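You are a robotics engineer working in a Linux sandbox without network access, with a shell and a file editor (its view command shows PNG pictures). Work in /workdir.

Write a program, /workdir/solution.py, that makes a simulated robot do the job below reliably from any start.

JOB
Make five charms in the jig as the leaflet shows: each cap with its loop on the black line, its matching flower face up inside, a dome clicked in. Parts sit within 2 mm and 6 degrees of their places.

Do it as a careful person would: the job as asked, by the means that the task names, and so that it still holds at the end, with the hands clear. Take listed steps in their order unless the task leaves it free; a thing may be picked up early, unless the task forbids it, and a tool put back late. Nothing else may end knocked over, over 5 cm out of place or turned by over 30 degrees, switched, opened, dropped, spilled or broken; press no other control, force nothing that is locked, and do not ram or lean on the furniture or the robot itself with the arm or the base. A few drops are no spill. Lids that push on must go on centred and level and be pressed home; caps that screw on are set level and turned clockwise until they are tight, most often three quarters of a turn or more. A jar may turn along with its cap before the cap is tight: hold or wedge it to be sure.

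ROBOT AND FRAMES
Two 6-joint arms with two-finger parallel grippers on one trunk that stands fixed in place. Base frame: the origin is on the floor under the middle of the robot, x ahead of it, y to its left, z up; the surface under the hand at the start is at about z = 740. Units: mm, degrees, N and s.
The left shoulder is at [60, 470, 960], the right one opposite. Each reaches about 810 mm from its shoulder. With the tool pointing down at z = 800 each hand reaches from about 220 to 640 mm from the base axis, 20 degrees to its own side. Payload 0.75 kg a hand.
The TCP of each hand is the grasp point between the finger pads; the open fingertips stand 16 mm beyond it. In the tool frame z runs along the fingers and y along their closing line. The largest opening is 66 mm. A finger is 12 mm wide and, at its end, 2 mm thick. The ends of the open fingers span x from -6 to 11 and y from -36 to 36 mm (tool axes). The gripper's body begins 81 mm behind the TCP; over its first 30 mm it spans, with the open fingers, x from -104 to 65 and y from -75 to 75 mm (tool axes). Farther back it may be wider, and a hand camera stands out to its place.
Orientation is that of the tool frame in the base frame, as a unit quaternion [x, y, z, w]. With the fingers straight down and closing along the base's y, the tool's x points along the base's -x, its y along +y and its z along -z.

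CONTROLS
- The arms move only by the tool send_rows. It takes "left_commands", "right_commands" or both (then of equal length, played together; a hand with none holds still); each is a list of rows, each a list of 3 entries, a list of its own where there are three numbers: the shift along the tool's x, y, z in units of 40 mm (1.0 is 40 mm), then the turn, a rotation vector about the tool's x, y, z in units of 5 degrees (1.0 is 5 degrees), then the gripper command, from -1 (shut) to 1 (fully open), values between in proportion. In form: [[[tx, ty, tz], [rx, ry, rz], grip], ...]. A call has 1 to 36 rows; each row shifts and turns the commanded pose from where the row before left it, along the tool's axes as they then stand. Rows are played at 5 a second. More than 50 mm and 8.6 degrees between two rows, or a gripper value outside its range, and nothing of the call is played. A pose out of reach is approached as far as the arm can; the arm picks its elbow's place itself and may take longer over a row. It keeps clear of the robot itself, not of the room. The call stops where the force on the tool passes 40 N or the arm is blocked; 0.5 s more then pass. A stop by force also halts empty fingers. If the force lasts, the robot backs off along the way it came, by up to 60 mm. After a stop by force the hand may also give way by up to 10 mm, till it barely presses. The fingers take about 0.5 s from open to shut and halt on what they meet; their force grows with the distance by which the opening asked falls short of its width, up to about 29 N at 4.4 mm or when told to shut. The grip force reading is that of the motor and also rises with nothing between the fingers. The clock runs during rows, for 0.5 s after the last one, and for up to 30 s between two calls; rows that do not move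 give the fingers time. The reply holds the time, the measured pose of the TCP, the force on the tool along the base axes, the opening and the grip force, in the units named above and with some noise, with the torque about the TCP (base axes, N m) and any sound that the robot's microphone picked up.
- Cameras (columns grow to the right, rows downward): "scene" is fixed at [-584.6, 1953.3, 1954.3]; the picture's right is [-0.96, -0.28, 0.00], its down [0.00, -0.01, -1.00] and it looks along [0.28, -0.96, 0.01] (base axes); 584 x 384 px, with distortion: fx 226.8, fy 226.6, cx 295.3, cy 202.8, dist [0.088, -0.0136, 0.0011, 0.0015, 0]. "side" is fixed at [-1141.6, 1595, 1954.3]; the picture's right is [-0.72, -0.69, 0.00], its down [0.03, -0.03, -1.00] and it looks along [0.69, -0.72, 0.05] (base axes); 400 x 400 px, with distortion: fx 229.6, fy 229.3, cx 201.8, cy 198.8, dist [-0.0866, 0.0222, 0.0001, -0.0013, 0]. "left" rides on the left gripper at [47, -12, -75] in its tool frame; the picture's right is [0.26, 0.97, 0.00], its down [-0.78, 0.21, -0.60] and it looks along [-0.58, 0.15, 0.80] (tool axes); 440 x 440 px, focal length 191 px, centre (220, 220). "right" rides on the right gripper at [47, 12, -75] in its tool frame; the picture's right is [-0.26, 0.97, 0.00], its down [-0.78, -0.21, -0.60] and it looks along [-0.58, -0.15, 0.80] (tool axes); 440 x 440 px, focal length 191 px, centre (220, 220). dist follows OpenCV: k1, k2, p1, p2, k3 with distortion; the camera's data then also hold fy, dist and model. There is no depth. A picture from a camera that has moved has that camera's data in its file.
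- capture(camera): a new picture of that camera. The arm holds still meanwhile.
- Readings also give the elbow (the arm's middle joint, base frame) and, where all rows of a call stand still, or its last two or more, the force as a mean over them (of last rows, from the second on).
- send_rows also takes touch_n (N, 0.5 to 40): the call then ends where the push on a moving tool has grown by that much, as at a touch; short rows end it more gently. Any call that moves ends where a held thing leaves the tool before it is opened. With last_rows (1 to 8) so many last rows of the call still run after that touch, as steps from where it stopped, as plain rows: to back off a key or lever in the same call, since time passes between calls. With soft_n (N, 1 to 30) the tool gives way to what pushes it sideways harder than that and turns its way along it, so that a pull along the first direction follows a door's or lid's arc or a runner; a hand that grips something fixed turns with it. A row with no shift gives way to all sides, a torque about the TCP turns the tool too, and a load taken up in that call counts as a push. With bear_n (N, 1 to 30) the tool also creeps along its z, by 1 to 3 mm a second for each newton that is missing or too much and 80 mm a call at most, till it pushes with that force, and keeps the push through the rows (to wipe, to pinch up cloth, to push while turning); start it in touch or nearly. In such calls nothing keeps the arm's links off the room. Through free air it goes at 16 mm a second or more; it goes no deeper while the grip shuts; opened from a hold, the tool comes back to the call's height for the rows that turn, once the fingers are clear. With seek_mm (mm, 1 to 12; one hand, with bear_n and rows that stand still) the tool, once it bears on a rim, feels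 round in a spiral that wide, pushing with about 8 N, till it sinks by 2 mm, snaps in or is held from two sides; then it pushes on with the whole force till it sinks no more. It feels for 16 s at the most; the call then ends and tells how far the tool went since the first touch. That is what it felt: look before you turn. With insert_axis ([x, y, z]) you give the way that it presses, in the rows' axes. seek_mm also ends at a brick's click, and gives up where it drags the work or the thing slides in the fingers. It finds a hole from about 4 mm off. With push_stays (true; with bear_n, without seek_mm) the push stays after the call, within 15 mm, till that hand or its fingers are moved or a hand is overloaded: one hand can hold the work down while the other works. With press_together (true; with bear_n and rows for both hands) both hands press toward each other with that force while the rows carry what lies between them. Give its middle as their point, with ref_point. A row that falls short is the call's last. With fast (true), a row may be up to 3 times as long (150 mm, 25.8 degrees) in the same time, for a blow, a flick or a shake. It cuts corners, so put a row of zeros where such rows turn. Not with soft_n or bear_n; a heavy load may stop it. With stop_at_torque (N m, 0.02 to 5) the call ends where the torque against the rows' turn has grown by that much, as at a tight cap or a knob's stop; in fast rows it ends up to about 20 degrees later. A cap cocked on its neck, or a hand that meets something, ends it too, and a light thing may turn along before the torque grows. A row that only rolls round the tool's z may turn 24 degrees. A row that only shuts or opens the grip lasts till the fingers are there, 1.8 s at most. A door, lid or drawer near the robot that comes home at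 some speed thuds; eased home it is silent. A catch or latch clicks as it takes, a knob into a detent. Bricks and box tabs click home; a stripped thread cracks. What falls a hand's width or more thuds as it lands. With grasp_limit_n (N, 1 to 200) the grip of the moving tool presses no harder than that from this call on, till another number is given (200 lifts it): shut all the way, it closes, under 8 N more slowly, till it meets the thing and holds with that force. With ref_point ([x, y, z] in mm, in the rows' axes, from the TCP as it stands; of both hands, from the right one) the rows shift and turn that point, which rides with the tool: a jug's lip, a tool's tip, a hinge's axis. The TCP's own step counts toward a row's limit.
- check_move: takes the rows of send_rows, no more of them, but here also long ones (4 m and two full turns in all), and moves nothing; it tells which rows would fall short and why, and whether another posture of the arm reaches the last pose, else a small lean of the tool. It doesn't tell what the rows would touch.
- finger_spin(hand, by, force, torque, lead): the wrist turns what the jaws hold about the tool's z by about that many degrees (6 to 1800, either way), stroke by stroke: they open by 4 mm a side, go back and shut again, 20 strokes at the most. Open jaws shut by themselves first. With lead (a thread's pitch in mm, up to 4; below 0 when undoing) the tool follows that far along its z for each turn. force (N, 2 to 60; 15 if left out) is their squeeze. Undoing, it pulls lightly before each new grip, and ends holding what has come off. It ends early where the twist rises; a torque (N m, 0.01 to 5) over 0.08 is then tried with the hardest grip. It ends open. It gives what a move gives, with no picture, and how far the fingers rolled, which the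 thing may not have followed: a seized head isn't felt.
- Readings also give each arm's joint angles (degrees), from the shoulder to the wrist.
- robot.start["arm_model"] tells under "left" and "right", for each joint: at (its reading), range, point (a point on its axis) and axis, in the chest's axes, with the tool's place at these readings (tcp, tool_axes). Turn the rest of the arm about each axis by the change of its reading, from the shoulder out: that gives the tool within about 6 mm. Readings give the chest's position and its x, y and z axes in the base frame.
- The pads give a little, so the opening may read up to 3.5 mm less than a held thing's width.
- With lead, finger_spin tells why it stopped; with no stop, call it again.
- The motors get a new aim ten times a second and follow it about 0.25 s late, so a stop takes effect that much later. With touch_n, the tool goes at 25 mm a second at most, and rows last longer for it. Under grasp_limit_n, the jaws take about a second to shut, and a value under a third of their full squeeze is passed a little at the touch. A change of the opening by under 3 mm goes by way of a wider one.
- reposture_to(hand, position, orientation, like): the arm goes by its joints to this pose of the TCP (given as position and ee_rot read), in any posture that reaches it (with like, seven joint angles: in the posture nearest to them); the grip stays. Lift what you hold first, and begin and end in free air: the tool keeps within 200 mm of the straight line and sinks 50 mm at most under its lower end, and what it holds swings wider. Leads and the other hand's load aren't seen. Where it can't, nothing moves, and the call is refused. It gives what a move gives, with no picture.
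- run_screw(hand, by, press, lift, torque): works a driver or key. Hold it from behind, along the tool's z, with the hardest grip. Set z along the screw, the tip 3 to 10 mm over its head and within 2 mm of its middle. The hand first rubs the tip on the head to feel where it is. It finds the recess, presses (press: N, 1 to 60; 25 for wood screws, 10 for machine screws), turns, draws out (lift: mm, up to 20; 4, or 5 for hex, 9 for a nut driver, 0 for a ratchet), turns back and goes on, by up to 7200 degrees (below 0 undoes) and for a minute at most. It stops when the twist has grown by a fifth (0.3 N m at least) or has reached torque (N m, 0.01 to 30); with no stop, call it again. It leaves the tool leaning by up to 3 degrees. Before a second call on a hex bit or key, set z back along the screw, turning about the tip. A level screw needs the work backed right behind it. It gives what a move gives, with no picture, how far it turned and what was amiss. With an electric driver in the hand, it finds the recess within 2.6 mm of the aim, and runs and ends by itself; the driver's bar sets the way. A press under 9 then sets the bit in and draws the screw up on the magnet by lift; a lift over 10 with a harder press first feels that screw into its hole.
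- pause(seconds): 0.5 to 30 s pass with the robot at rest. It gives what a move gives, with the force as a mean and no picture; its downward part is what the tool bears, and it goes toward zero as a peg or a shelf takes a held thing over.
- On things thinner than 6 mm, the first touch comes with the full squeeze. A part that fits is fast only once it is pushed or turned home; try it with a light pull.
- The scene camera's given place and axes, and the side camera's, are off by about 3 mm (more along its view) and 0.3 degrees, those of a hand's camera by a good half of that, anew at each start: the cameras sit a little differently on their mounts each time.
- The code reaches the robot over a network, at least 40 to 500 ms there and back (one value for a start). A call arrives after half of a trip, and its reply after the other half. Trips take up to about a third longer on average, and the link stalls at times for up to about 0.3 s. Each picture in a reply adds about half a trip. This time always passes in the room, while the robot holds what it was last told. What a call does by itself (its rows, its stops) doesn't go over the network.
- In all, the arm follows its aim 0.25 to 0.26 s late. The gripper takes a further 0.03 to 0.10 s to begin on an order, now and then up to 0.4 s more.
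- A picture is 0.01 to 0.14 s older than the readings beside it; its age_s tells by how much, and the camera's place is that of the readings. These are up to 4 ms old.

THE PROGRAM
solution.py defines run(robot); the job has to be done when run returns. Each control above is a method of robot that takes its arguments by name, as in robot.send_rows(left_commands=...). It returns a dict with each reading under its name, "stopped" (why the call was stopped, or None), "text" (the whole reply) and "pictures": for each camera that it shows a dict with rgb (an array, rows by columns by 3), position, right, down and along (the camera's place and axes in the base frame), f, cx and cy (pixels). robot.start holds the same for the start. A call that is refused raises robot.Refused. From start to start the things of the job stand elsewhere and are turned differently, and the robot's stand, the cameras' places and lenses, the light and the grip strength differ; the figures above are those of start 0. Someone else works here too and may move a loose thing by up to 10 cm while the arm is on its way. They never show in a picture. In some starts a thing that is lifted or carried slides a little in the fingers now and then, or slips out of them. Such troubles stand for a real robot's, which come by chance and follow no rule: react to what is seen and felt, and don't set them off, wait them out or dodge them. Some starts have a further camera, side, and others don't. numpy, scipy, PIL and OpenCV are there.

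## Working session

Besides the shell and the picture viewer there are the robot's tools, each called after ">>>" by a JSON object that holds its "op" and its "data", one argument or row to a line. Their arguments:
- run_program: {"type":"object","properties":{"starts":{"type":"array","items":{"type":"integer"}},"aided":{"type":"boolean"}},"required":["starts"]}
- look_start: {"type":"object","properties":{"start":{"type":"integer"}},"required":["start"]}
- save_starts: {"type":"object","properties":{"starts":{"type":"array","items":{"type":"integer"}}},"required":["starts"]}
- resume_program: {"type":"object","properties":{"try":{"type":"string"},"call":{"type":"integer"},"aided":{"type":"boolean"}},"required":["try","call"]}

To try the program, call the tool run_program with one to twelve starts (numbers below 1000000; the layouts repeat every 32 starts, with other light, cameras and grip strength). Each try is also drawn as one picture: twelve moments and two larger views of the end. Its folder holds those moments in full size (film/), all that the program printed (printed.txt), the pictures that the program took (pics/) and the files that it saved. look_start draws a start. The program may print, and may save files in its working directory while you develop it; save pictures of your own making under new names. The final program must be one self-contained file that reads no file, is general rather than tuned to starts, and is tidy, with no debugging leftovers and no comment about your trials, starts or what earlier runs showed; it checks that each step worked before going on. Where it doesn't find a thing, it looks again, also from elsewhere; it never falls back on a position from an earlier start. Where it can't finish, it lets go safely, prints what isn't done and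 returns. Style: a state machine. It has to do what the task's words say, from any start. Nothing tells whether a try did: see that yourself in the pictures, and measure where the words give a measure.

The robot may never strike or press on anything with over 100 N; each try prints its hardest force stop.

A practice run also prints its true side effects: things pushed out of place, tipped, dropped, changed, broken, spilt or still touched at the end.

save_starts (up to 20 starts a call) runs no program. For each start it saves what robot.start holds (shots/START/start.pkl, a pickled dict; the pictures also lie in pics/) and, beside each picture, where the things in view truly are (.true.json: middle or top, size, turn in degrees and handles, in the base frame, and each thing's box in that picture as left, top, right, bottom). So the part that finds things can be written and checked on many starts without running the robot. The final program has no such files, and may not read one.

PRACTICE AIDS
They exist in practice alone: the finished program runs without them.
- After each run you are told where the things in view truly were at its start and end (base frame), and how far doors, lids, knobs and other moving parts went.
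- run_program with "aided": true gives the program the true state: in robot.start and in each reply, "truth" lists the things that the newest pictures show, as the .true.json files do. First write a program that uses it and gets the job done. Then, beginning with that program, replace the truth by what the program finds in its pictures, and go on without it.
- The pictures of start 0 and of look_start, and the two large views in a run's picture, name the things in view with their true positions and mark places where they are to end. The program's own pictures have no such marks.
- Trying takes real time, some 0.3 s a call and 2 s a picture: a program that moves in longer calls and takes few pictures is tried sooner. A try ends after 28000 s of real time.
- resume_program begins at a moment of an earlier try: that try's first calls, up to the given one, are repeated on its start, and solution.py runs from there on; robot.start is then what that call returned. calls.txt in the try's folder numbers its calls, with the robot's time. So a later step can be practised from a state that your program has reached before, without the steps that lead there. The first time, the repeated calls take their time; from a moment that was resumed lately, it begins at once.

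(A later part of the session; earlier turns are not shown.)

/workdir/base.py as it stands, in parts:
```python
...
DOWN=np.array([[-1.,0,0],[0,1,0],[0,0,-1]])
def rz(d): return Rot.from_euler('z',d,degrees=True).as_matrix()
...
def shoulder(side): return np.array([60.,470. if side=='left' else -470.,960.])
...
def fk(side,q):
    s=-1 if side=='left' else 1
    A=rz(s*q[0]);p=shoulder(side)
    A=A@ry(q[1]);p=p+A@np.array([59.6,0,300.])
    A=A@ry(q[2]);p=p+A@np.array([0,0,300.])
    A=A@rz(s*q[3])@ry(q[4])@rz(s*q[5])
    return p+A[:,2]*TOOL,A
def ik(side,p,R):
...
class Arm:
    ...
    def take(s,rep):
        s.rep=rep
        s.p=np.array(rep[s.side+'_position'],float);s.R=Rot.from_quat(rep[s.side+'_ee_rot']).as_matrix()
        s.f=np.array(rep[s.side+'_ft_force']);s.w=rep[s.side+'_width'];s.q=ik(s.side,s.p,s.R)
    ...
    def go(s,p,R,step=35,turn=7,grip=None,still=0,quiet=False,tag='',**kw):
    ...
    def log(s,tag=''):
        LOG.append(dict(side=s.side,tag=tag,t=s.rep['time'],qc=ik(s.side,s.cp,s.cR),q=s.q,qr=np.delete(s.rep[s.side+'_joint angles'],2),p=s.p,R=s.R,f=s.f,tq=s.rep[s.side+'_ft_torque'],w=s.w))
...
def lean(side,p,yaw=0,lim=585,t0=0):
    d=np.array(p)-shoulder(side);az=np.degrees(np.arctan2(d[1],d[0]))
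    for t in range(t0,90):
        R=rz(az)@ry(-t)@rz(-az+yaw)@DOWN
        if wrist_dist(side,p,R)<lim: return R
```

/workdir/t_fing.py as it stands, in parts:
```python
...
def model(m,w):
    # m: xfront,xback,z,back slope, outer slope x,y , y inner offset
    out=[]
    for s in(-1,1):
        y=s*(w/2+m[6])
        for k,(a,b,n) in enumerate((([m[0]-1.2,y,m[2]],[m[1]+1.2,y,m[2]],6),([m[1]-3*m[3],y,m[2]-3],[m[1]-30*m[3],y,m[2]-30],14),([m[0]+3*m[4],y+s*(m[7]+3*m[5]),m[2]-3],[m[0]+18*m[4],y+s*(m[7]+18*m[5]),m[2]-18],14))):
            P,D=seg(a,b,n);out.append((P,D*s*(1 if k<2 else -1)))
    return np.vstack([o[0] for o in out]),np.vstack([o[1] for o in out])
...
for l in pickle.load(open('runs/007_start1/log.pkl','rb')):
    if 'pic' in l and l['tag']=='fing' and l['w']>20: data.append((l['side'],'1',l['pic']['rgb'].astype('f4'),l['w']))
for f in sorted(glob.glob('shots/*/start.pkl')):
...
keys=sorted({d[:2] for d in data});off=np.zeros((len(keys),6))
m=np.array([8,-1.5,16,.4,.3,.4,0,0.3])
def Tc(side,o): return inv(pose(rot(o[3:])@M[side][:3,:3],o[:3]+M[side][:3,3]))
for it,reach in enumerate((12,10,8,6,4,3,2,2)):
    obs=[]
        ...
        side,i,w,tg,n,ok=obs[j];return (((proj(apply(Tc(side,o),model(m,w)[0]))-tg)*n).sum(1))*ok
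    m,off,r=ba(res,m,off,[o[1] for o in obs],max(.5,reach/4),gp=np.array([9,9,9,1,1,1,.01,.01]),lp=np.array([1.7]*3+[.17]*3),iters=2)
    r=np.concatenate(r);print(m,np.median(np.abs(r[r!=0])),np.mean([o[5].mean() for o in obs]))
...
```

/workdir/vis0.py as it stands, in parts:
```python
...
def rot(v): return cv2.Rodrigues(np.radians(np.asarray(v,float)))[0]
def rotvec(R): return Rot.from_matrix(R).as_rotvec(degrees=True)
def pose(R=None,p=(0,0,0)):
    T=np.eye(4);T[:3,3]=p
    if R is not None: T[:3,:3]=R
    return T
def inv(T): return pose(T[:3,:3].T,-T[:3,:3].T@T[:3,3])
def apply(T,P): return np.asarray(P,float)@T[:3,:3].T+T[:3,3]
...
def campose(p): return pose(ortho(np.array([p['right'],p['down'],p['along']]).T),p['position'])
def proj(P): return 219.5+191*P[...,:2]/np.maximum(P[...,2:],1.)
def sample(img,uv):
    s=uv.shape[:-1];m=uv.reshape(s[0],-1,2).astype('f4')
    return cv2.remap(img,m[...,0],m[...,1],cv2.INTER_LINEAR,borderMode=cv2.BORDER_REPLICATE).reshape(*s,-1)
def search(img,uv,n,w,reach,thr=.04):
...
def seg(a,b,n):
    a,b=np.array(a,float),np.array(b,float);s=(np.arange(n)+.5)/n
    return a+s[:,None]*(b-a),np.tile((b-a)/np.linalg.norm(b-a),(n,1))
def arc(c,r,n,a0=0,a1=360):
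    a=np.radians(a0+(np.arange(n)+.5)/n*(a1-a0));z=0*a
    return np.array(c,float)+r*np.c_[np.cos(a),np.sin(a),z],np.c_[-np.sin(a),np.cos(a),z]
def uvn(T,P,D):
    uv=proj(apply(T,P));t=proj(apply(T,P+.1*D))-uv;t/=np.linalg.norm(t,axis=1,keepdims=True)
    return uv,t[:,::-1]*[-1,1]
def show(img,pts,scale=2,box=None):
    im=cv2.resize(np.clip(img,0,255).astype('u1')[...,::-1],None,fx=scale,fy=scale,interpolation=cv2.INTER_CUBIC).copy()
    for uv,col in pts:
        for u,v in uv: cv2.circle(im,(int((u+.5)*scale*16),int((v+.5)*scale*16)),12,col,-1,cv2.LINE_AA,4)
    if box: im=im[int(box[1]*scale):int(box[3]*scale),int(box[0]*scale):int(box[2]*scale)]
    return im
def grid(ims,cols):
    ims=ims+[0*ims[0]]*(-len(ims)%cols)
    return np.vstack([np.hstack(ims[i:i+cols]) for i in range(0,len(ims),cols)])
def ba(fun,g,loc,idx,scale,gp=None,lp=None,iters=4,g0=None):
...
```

View /workdir/v/a.png

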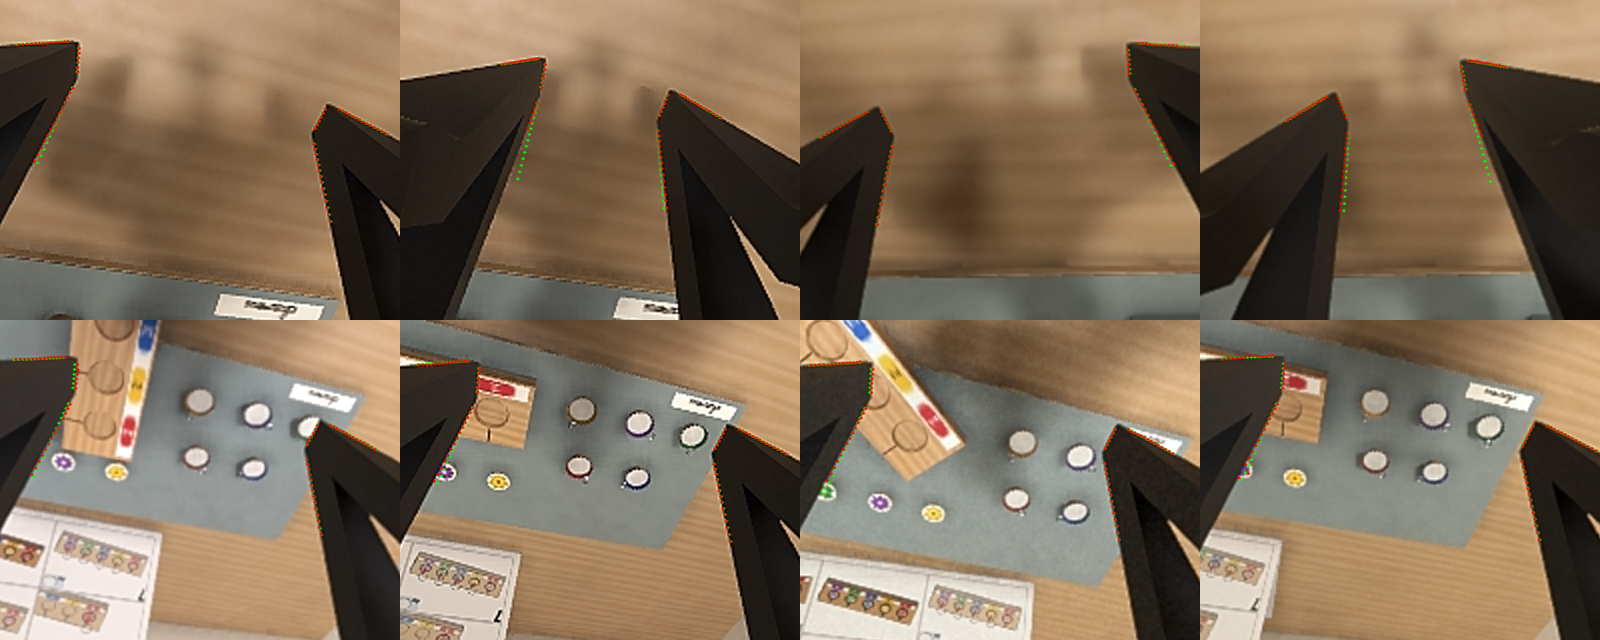

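```bash
cd /workdir; python3 - <<'E'
s=open('/workdir/t_fing.py').read()
s=s.replace("[m[1]+1.2,y,m[2]],6),([m[1]-3*m[3],y,m[2]-3],[m[1]-30*m[3],y,m[2]-30],14)","[m[1]+1.2,y,m[2]+m[9]],6),([m[1]-3*m[3],y+s*3*m[8],m[2]+m[9]-3],[m[1]-30*m[3],y+s*30*m[8],m[2]-30],14)")
s=s.replace(".4,0,0.3])",".4,0,0.3,0,0])").replace("1,1,1,.01,.01])","1,1,1,1,.01,1,1])").replace("(12,10,8,6,4,3,2,2)","(12,10,8,6,6,4,4,3,2,2)")
s=s.replace("data.append((l['side'],'1',l['pic']['rgb'].astype('f4'),l['w']))","data+=[(l['side'],'1',l['pic']['rgb'].astype('f4'),l['w'])]*4").replace("[:16:2]","[:32:4]")
open('/workdir/t_fing.py','w').write(s)
E
python3 t_fing.py | tail -4
cat > t_jig.py <<'E'
exec(open('base.py').read());exec(open('vis0.py').read())
COL=np.array([[200,45,55],[240,195,45],[50,95,190],[50,160,80],[135,65,180.]]);WH=np.array([235,232,222.]);WOOD=np.array([215,160,110.])
names='pitch py rtop rbot depth l0 l1 lw sx s0 s1 ly lx lh lr lpitch'.split()
m=np.array([52,2,16.8,14.5,4,19.5,34.5,1,135,-19.5,-34,-26.7,18,6.5,6.5,52])
def U(v): v=np.array(v,float);return v/np.abs(v).sum()
def model(m):
    pitch,py,rt,rb,dep,l0,l1,lw,sx,s0,s1,ly,lx,lh,lr,lp=m;o=[]
    def add(PD,w,k): o.append((PD[0],PD[1],np.tile(U(w),(len(PD[0]),1)),np.full(len(PD[0]),k)))
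    for (a,b,n) in(([-138,-36,0],[138,-36,0],40),([140,-34,0],[140,34,0],14),([138,36,0],[-138,36,0],40),([-140,34,0],[-140,-34,0],14)): add(seg(a,b,n),[-1,0,.8],0)
    for (a,b,n) in(([-sx+1,s1,0],[sx-1,s1,0],50),([sx,s1+1,0],[sx,s0-1,0],5),([sx-1,s0,0],[-sx+1,s0,0],50),([-sx,s0-1,0],[-sx,s1+1,0],5)): add(seg(a,b,n),WOOD-WH,1)
    for i in range(5):
        x=(i-2)*pitch
        add(arc([x,py,0],rt,24),[1,1,1],2);add(arc([x,py,-dep],rb,24),[-1,-1,-1],3)
        add(seg([x+lw,l0+1,0],[x+lw,l1-1,0],5),[1,1,1],4);add(seg([x-lw,l1-1,0],[x-lw,l0+1,0],5),[1,1,1],4)
        add(seg([x-.3,l0,0],[x+.3,l0,0],1),[1,1,1],4);add(seg([x+.3,l1,0],[x-.3,l1,0],1),[1,1,1],4)
        x=(i-2)*lp;w=WH-COL[i]
        add(arc([x+lx-lr,ly,0],lr,6,-70,70),w,5);add(arc([x-lx+lr,ly,0],lr,6,110,250),w,5)
    return [np.concatenate(c) for c in zip(*o)]
L=[l for l in pickle.load(open('runs/007_start1/log.pkl','rb')) if 'pic' in l and l['tag']=='jig']
J=pose(rz(-90),[483,-25,771])
T0=[inv(campose(l['pic']))@J for l in L];imgs=[l['pic']['rgb'].astype('f4') for l in L]
def TT(i,o): return T0[i]@pose(rot(o[3:]),o[:3])
def uvn2(T,P,D): uv,n=uvn(T,P,D);return uv,n
loc=np.zeros((len(L),6))
# coarse: label blobs
def coarse(i):
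    P,D,W,K=model(m);best=None;sel=np.isin(K,(1,4,5));P,D,W=P[sel],D[sel],W[sel]
    im=cv2.GaussianBlur(imgs[i],(0,0),1.5)
    for yaw in range(-6,7,2):
      for dz in(-8,0,8):
        for dx in range(-20,21,2):
          for dy in range(-20,21,2):
            o=np.array([dx,dy,dz,0,0,yaw]);uv,n=uvn(TT(i,o),P,D);s=sample(im,np.stack([uv+1.5*n,uv-1.5*n],1))
            d=((s[:,0]-s[:,1])*W).sum(1)/(s.mean((1,2))+20);sc=np.clip(d,-.3,.3)[(uv.min(1)>3)&(uv.max(1)<436)].sum()
            if best is None or sc>best[0]: best=(sc,o)
    return best[1]
for i in range(len(L)): loc[i]=coarse(i)
for it,reach in enumerate((8,6,5,4,3,3,2,2,2,1.5)):
    obs=[];P,D,W,K=model(m)
    for i in range(len(L)):
        uv,n=uvn(TT(i,loc[i]),P,D);o,ok,c=search(imgs[i],uv,n,W,reach,.04)
        ok&=sample(imgs[i],np.stack([uv+4*n,uv-4*n],1)).mean(2).min(1)>40
        if it<4: ok&=np.isin(K,(0,1,4,5))
        obs.append((uv+o[:,None]*n,n,ok))
    cache={}
    def res(j,m,o):
        k=m.tobytes()
        if k not in cache: cache[k]=model(m)[0]
        tg,n,ok=obs[j];return ((proj(apply(TT(j,o),cache[k]))-tg)*n).sum(1)*ok
    m,loc,r=ba(res,m,loc,range(len(L)),max(.4,reach/4),gp=np.full(len(m),.001 if it<3 else 3.),lp=np.array([30,30,30,5,5,5.]),iters=3)
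    rr=np.concatenate(r);print(m,np.median(np.abs(rr[rr!=0])))
print(dict(zip(names,m.round(2).tolist())))
print([np.median(np.abs(np.array(r)[:,K==k][np.array(r)[:,K==k]!=0])).round(2) for k in range(6)])
ims=[show(imgs[i],[(uvn(TT(i,loc[i]),P,D)[0],(0,255,0))],1.2) for i in (1,2,5,7,12,15)]
cv2.imwrite('v/a.png',grid(ims,3))
out=[]
for i,l in enumerate(L):
    Ct=J@inv(TT(i,loc[i]));Cr=campose(l['pic']);out.append((l['side'],l['q'],Ct,Cr))
    print(l['side'],l['q'],Ct[:3,3]-Cr[:3,3],rotvec(Ct[:3,:3]@Cr[:3,:3].T),(np.abs(r[i])[r[i]!=0]<.5).sum())
pickle.dump(out,open('cal1.pkl','wb'))
E
time python3 t_jig.py | tail -25
```

```text
[ 9.02 -1.28 15.63  0.34  0.16  0.56 -0.02  0.31  0.09  0.01] 0.08782044712630437 0.9982766544117646
[ 9.02 -1.28 15.63  0.34  0.16  0.56 -0.02  0.31  0.09  0.01] 0.08794427043582756 0.9982766544117646
left [-0.02  0.12 -0.26  0.01 -0.   -0.04] [1.41 0.99 1.77 0.04 0.02 0.07] [ 0.52 -0.38 -0.67 -0.02 -0.03  0.05]
right [ 0.02  0.14  0.26 -0.02  0.    0.04] [1.21 1.   1.62 0.03 0.02 0.05] [ 1.29 -0.67  0.3   0.09 -0.05  0.14]
[ 51.93   2.07  16.67  14.5    4.2   19.68  34.77   1.03 134.99 -18.76 -33.95 -26.43  18.46   6.5    6.73  51.97] 0.19078311983997676
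[ 51.94   2.06  16.67  14.5    4.21  19.68  34.77   1.03 134.99 -18.76 -33.95 -26.43  18.46   6.5    6.73  51.97] 0.19277753946072163
[ 51.94   2.06  16.67  14.52   4.23  19.67  34.76   1.03 135.   -18.78 -33.95 -26.45  18.46   6.5    6.73  51.97] 0.18332260007942985
{'pitch': 51.94, 'py': 2.06, 'rtop': 16.67, 'rbot': 14.52, 'depth': 4.23, 'l0': 19.67, 'l1': 34.76, 'lw': 1.03, 'sx': 135.0, 's0': -18.78, 's1': -33.95, 'ly': -26.45, 'lx': 18.46, 'lh': 6.5, 'lr': 6.73, 'lpitch': 51.97}
[np.float64(0.12), np.float64(0.22), np.float64(0.16), np.float64(0.23), np.float64(0.23), np.float64(0.21)]
left [47.05 32.57 72.88  0.33 74.38 46.61] [ 0.94 -5.32 -3.73] [ 2.59 -1.91  0.89] 167
left [40.89 55.26 40.73  0.3  83.31 40.97] [-0.45 -5.82 -4.52] [ 2.78 -1.9   1.3 ] 298
left [40.91 58.76 41.46  0.23 80.03 40.87] [-0.43 -5.37 -4.5 ] [ 2.79 -1.95  1.09] 237
left [44.32 58.84 41.32  0.33 70.61 43.78] [-1.42 -5.54 -4.66] [ 2.43 -1.99  1.06] 271
left [45.34 58.71 42.21  0.2  56.74 45.38] [-1.75 -5.73 -4.4 ] [ 1.95 -1.44  0.88] 266
left [46.47 54.02 41.87  0.19 55.89  6.99] [-2.83 -5.76 -4.01] [ 1.79 -1.56  1.04] 256
left [45.27 40.21 85.64  0.31 25.21  0.11] [-3.3  -4.91 -2.62] [ 1.53 -1.09 -0.39] 188
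left [ 43.2   41.94  69.92   0.    68.03 -46.15] [-1.81 -3.69 -0.95] [ 2.51 -2.26  0.51] 359
left [ 39.83  41.73  79.52   0.18  49.54 -50.19] [-2.   -4.03 -1.24] [ 2.12 -1.84  0.02] 391
left [ 43.31  41.45  68.75   0.21  70.84 -46.92] [-1.55 -3.68 -1.16] [ 2.54 -2.29  0.54] 343
right [47.28 32.75 72.59 -0.32 74.99 47.36] [ 1.1   2.9  -6.02] [-5.   -3.34  4.75] 222
right [37.79 48.22 54.3  -0.21 77.77 38.18] [-2.7   4.45 -7.36] [-5.57 -3.36  4.34] 299
right [37.84 51.18 55.52 -0.2  72.87 38.13] [-3.51  3.95 -7.1 ] [-5.54 -3.47  4.76] 255
right [41.66 57.81 41.61 -0.14 78.87 41.23] [-3.89  4.76 -8.15] [-5.56 -4.11  3.93] 339
right [43.5  58.03 40.79 -0.18 65.65 43.55] [-4.23 -0.04 -1.  ] [-2.15 -4.14  3.57] 82
right [45.33 53.   42.21 -0.15 60.67  5.8 ] [-2.1   5.4  -7.45] [-5.41 -4.9   3.32] 208
right [42.29 35.97 93.34 -0.69 21.88 -2.17] [-2.89  4.95 -4.79] [-4.95 -3.99  6.42] 242
right [ 39.89  36.85  79.61  -0.    63.54 -49.3 ] [4.75 5.48 0.23] [-4.72 -3.47  5.74] 335
right [ 36.32  37.1   87.45  -0.28  45.9  -53.1 ] [3.45 6.6  0.43] [-4.75 -3.4   6.44] 387
right [ 40.09  36.38  78.58  -0.26  66.4  -50.12] [ 4.47  5.8  -0.16] [-4.68 -3.62  5.64] 337
real	0m20.894s
user	0m21.037s
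sys	0m0.052s
```

View /workdir/v/a.png

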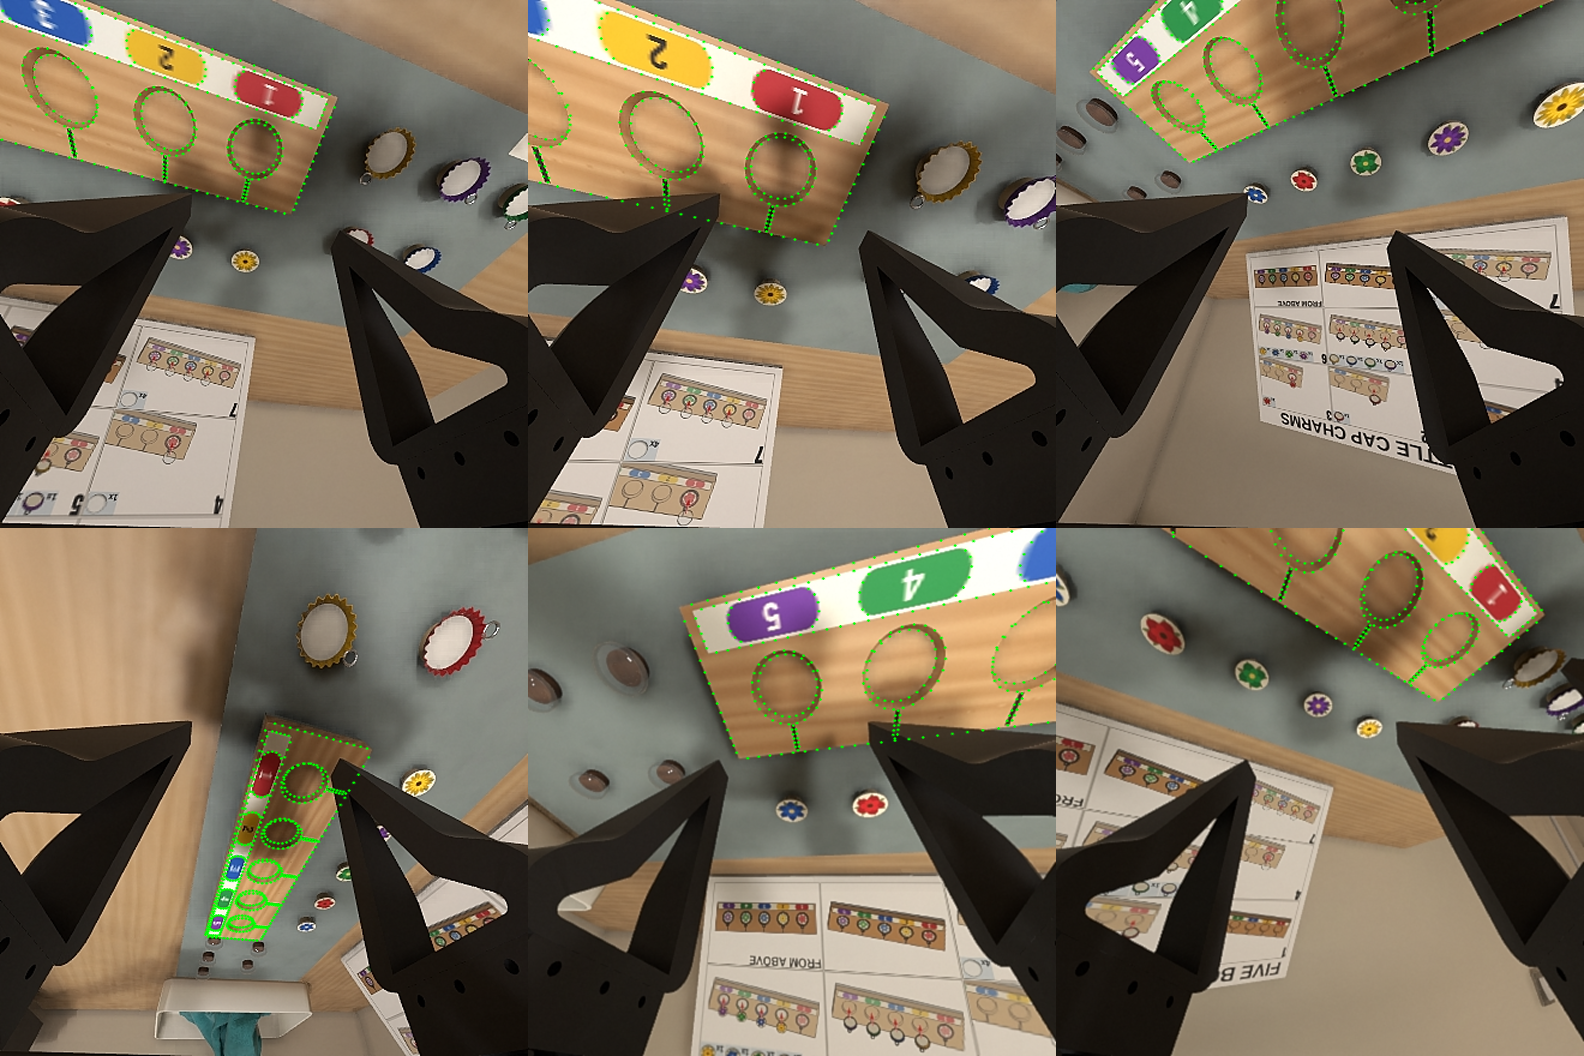

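```bash
cd /workdir; cat > t_kin.py <<'E'
exec(open('base.py').read());exec(open('vis0.py').read())
D=pickle.load(open('cal1.pkl','rb'));M=pickle.load(open('mount.pkl','rb'))
del D[14]
OFF={'left':[0.52,-0.38,-0.67],'right':[1.29,-0.67,0.3]}
for side in M:
    d=[x for x in D if x[0]==side];Mt=M[side].copy();Mt[:3,3]+=OFF[side]
    def F(q): p,A=fk(side,q);return pose(A,p)
    def res(x,full=False):
        r=[]
        for _,q,Ct,Cr in d:
            q=ik(side,(Cr@inv(M[side]))[:3,3],(Cr@inv(M[side]))[:3,:3])
            Tp=pose(rot(x[9:12]),x[6:9])@F(q+x[:6])@pose(rot(x[12:15]),x[15:18])@pose(None,[4,0,16]);Tt=Ct@inv(Mt)@pose(None,[4,0,16])
            r.append(np.r_[Tt[:3,3]-Tp[:3,3],2*rotvec(Tt[:3,:3]@Tp[:3,:3].T)])
        if full: return np.array(r)
        return np.r_[np.ravel(r),x/sig*.4]
    for sig in (np.r_[[4]*6,[.5]*3,[1e-3]*9],np.r_[[4]*6,[3]*3,[1e-3]*3,[3]*3,[1e-3]*3],np.r_[[4]*6,[3]*3,[.5]*3,[3]*3,[3]*3]):
        s=least_squares(res,np.zeros(18));print(side,s.x,np.sqrt((res(s.x,1)**2).mean(0))/[1,1,1,2,2,2])
    print(res(s.x,1)/[1,1,1,2,2,2])
E
python3 t_kin.py
```

```text
left [ 0.98  0.56 -0.4  -3.43  0.1   2.7   0.67 -1.53  0.2   0.    0.   -0.   -0.    0.   -0.   -0.   -0.   -0.  ] [0.39 0.4  0.33 0.16 0.22 0.09]
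left [ 0.77  0.37 -0.01 -3.25 -0.15  1.55  0.09 -3.22  0.32  0.   -0.   -0.   -0.3   0.12 -0.87 -0.   -0.   -0.  ] [0.28 0.23 0.33 0.07 0.11 0.06]
left [ 0.58  0.49 -0.16 -3.07 -0.08  1.56  1.12  0.54 -1.13  0.15 -0.17 -0.25 -0.26  0.11 -0.88 -0.35 -0.27 -0.17] [0.13 0.16 0.33 0.04 0.1  0.05]
[[ 0.23  0.05  0.59  0.03  0.2   0.1 ]
 [-0.21 -0.06  0.22 -0.04  0.01  0.  ]
 [ 0.05  0.03  0.31 -0.04 -0.03  0.02]
 [-0.16 -0.01  0.24  0.02 -0.21  0.01]
 [ 0.1  -0.03  0.   -0.05 -0.02 -0.02]
 [-0.05 -0.24 -0.31 -0.06 -0.07 -0.09]
 [ 0.11  0.38  0.05  0.06 -0.04 -0.02]
 [-0.12  0.07 -0.26  0.06  0.    0.05]
 [ 0.01 -0.2  -0.34  0.03 -0.11  0.  ]
 [ 0.04  0.03 -0.52  0.03  0.04  0.01]]
right [ 2.01  0.87 -0.69 -6.56  0.31 -0.89  1.29  2.43  0.84 -0.    0.    0.    0.    0.   -0.   -0.    0.   -0.  ] [0.7  0.8  0.52 0.31 0.44 0.18]
right [ 1.75  0.74  0.05 -6.18 -0.15 -0.8   2.07  5.01  3.4  -0.   -0.    0.    0.6  -0.03 -0.45 -0.    0.   -0.  ] [0.54 0.38 0.46 0.14 0.33 0.07]
right [ 1.54  0.65 -0.1  -6.02 -0.06 -0.86  0.62  0.28 -0.64 -0.26 -0.02  0.17  0.54 -0.06 -0.48 -0.41  0.17 -1.89] [0.49 0.25 0.43 0.12 0.31 0.05]
[[ 1.26 -0.48  0.71  0.06  0.68  0.06]
 [-0.47  0.21 -0.01  0.16 -0.05 -0.03]
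 [-0.49  0.11  0.42  0.12 -0.22 -0.03]
 [-0.22  0.11  0.39  0.04 -0.4  -0.11]
 [-0.14  0.35 -0.56  0.11 -0.18  0.04]
 [ 0.16 -0.32 -0.11 -0.19 -0.36 -0.05]
 [ 0.08 -0.17 -0.21 -0.11  0.15 -0.06]
 [ 0.01  0.05  0.04 -0.12 -0.18 -0.02]
 [-0.18  0.15 -0.69 -0.05  0.04 -0.02]]
```

```bash
cd /workdir; cat > t1.py <<'E'
exec(open('base.py').read());exec(open('vis0.py').read())
def crop(f,x,y,r=40,s=5):
    im=cv2.imread(f)[y-r:y+r,x-r:x+r][::-1,::-1];im=(255*(im/255.)**.8).astype('u1');return cv2.resize(im,(400,400),interpolation=cv2.INTER_CUBIC)
a='runs/005_start1/pics/';b='runs/007_start1/pics/'
ims=[crop(a+'017_left.png',222,165),crop(a+'017_left.png',100,132,45),crop(b+'036_left.png',225,100,48),crop(b+'041_left.png',392,192,48),
crop(a+'024_left.png',226,162),crop(b+'093_right.png',160,172),crop(a+'045_right.png',215,167),crop(b+'086_right.png',156,168)]
cv2.imwrite('v/a.png',grid(ims,4))
E
python3 t1.py
```

```text
(no output)
```

View /workdir/v/a.png

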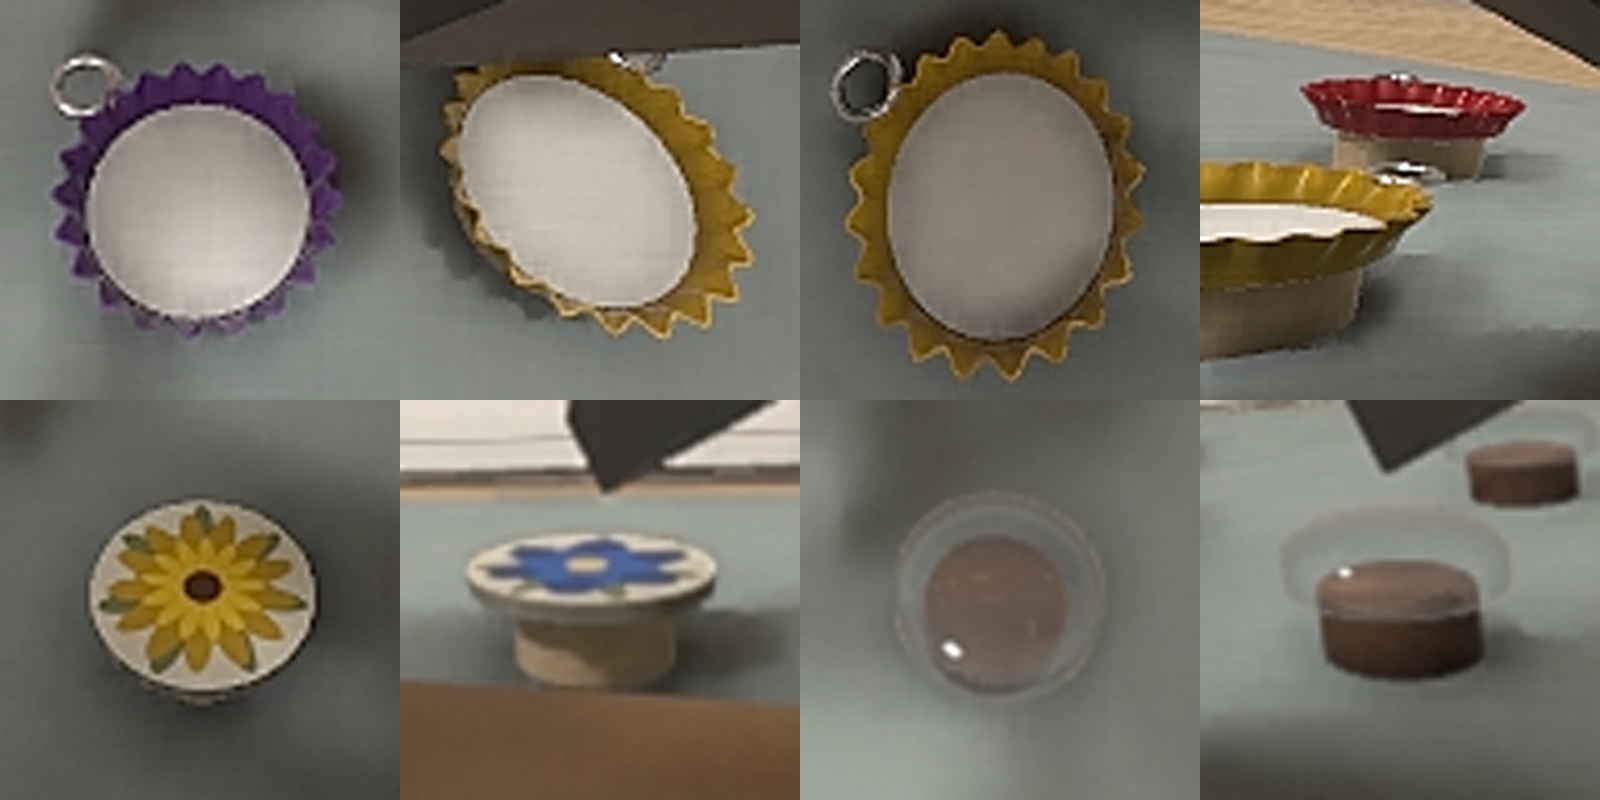

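```bash
cd /workdir; cat > exp.py <<'E'
def run(robot):
    rng=np.random.default_rng(0);out=[]
    for side,s in(('left',1),('right',-1)):
        A=Arm(robot,side)
        p=[400,s*140,860];A.go(p,lean(side,p,-40*s,570,10))
        if side=='left':
            for d in (590,595,598,600,602,604):
                q=ik(side,A.cp,A.cR);w=A.cp-A.cR[:,2]*TOOL-shoulder(side);t=w/np.linalg.norm(w)*d-w
                print(d,robot.check_move(left_commands=[[list(A.cR.T@t/40),[0,0,0],1]])['text'][:150])
        q0=ik(side,A.cp,A.cR)
        def play(qs):
            rows=[]
            for q in qs:
                p,R=fk(side,q);rows+=A.rows(p,R);A.cp,A.cR=p,R
            A.take(robot.send_rows(**{side+'_commands':rows}))
        lags=[]
        for sg in(1,-1,1,-1):
            a=ik(side,A.cp,A.cR);b=q0+sg*1.5*np.array([1,-1,1,1,1,1])
            play([a+(b-a)*k/6 for k in range(1,7)]+[b]);lags.append(b-A.q);print(lags[-1])
        c=np.mean(lags,0);h=np.abs(np.array(lags)-c).mean(0);print(c,h)
        for mode in('pulse','step','two'):
            for k in range(45):
                q=A.q.copy();sg=np.where(np.abs(q-q0)>1.5,np.sign(q0-q),rng.choice([-1,1],6))
                amp=sg*(h+rng.uniform(0,1,6)*np.array([.6,.9,.9,1.1,1.1,1.1])*(1.3 if mode=='pulse' else .8))
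                play([q+c+amp,q+c] if mode=='pulse' else [q+c+amp]*2+[q+c] if mode=='two' else [q+c,q+c+amp,q+c+amp])
                out.append((side,mode,amp,h,A.q-q))
        A.go([350,s*300,950],DOWN)
    pickle.dump(out,open('log.pkl','wb'))
E
cat base.py exp.py > solution.py
cat > t1.py <<'E'
exec(open('base.py').read());exec(open('vis0.py').read())
M=pickle.load(open('mount.pkl','rb'))
L=[l for l in pickle.load(open('runs/007_start1/log.pkl','rb')) if 'pic' in l]
for side in M:
    d=np.array([apply(campose(l['pic'])@inv(M[side]),[0,0,0])-l['p'] for l in L if l['side']==side]);print(d.mean(0),d.std(0))
E
python3 t1.py
```

```text
[-0.24 -0.21 -0.12] [0.19 0.17 0.11]
[ 0.1  -0.14  0.01] [0.23 0.14 0.15]
```

>>> {"op": "run_program", "data": {
  "starts": [33]
}}

```text
start 33: the program ran to its end; ended at 405 s after 288 calls; force stops 0; side effects: none; picture: runs/009_start33/film.png
truly, at the start (base frame, mm): charm jig middle [483.0, -25.0, 760.0], turned -90.0 degrees; red charm cap middle [538.0, 182.0, 760.0], turned -55.0 degrees; yellow charm cap middle [468.0, 164.0, 760.0], turned -110.0 degrees; yellow flower disc middle [580.0, 95.0, 758.0], turned 160.0 degrees; blue charm cap middle [537.0, 248.0, 760.0], turned -140.0 degrees; blue flower disc middle [580.0, -145.0, 758.0], turned -130.0 degrees; green flower disc middle [580.0, -25.0, 758.0], turned -60.0 degrees; purple charm cap middle [467.0, 230.0, 760.0], turned -30.0 degrees; purple flower disc middle [580.0, 35.0, 758.0], turned 10.0 degrees; glass dome middle [465.0, -215.0, 761.0], turned 90.0 degrees; charms project board middle [540.0, -25.0, 748.0], turned -90.0 degrees
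truly, at the end (base frame, mm): charm jig middle [483.0, -25.0, 760.0], turned -90.0 degrees; red charm cap middle [538.0, 182.0, 760.0], turned -55.0 degrees; yellow charm cap middle [468.0, 164.0, 760.0], turned -110.0 degrees; yellow flower disc middle [580.0, 95.0, 758.0], turned 160.0 degrees; blue charm cap middle [537.0, 248.0, 760.0], turned -140.0 degrees; green flower disc middle [580.0, -25.0, 758.0], turned -60.0 degrees; purple charm cap middle [467.0, 230.0, 760.0], turned -30.0 degrees; purple flower disc middle [580.0, 35.0, 758.0], turned 10.0 degrees; glass dome middle [465.0, -215.0, 761.0], turned 90.0 degrees; glass dome middle [465.0, -277.0, 761.0], turned 90.0 degrees; glass dome middle [535.0, -230.0, 761.0], turned 90.0 degrees; teal t-shirt middle [560.0, -528.0, 776.0], its own corners (two of the hem, then the upper outer ends) [[555.0, -449.0, 745.0], [563.0, -521.0, 745.0], [461.0, -577.0, 745.0], [636.0, -473.0, 745.0]], the middle of its top edge [536.0, -612.0, 749.0], 20% lying open; shirt basket middle [550.0, -524.0, 765.0], turned -180.0 degrees; charms project board middle [540.0, -25.0, 748.0], turned -90.0 degrees
left t 1.9 cmd [400. 140. 860.] err [-0.4 -2.7  7.9] rot [-0.7  -0.41  0.16] F [ 0.5 -0.2  1.6] w 66.1
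590 every row is in reach
595 every row is in reach
598 every row is in reach
600 every row is in reach
602 every row is in reach
604 every row is in reach
[ 0.4  -0.76  0.42 -0.35 -0.09  0.47]
[-0.26  0.28 -0.22 -0.68 -0.14  0.21]
[ 0.44 -0.87  0.29 -0.24  0.1   0.56]
[-0.21  0.29 -0.26 -0.7  -0.11  0.27]
[ 0.09 -0.27  0.06 -0.49 -0.06  0.38] [0.33 0.55 0.3  0.2  0.08 0.14]
left t 202.8 cmd [350. 300. 950.] err [ 1.3 -2.4 -2.1] rot [-0.34  0.11 -0.46] F [ 5.4 -3.2  0.1] w 66.1
right t 205.1 cmd [ 400. -140.  860.] err [ 2.4 -2.4  4.1] rot [ 0.17 -0.21 -0.59] F [-1.2 -1.2  1.9] w 66.1
[ 0.33 -1.1   0.65  0.39 -0.11 -0.02]
[-0.28  0.26 -0.18  0.1  -0.29 -0.41]
[ 0.29 -1.27  0.7   0.19 -0.31  0.27]
[-0.07  0.23 -0.18 -0.12 -0.56 -0.18]
[ 0.07 -0.47  0.25  0.14 -0.32 -0.09] [0.24 0.72 0.43 0.15 0.12 0.21]
right t 404.5 cmd [ 350. -300.  950.] err [ 2.4  2.  -0.3] rot [ 0.   -0.23  0.46] F [ 6.6  4.2 -0.3] w 66.1
```

```bash
cd /workdir; R=$(ls -d runs/*|tail -1); head -8 $R/printed.txt | cut -c1-220; python3 - <<E
import pickle,numpy as np,cv2
O=pickle.load(open('$R/log.pkl','rb'))
im=np.full((3*260,6*260,3),255,'u1')
for r,mode in enumerate(('pulse','step','two')):
  for j in range(6):
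    ox,oy=j*260+20,r*260+230
    for g in np.arange(0,1.5,.2):
        cv2.line(im,(ox+int(g*160),oy),(ox+int(g*160),oy-224),(220,220,220));cv2.line(im,(ox,oy-int(g*160)),(ox+224,oy-int(g*160)),(220,220,220))
    cv2.line(im,(ox,oy),(ox+224,oy-224),(150,150,150));cv2.putText(im,f'{mode} j{j}',(ox,oy-210),0,.5,(0,0,0))
    for s,m,a,h,d in O:
        if m==mode: cv2.circle(im,(ox+int((abs(a[j])-h[j])*160),oy-int(d[j]*np.sign(a[j])*160)),2,(0,0,255) if s=='left' else (255,0,0),-1 if a[j]>0 else 1)
cv2.imwrite('v/a.png',im)
E
```

```text
left t 1.9 cmd [400. 140. 860.] err [-0.4 -2.7  7.9] rot [-0.7  -0.41  0.16] F [ 0.5 -0.2  1.6] w 66.1
590 every row is in reach
595 every row is in reach
598 every row is in reach
600 every row is in reach
602 every row is in reach
604 every row is in reach
[ 0.4  -0.76  0.42 -0.35 -0.09  0.47]
```

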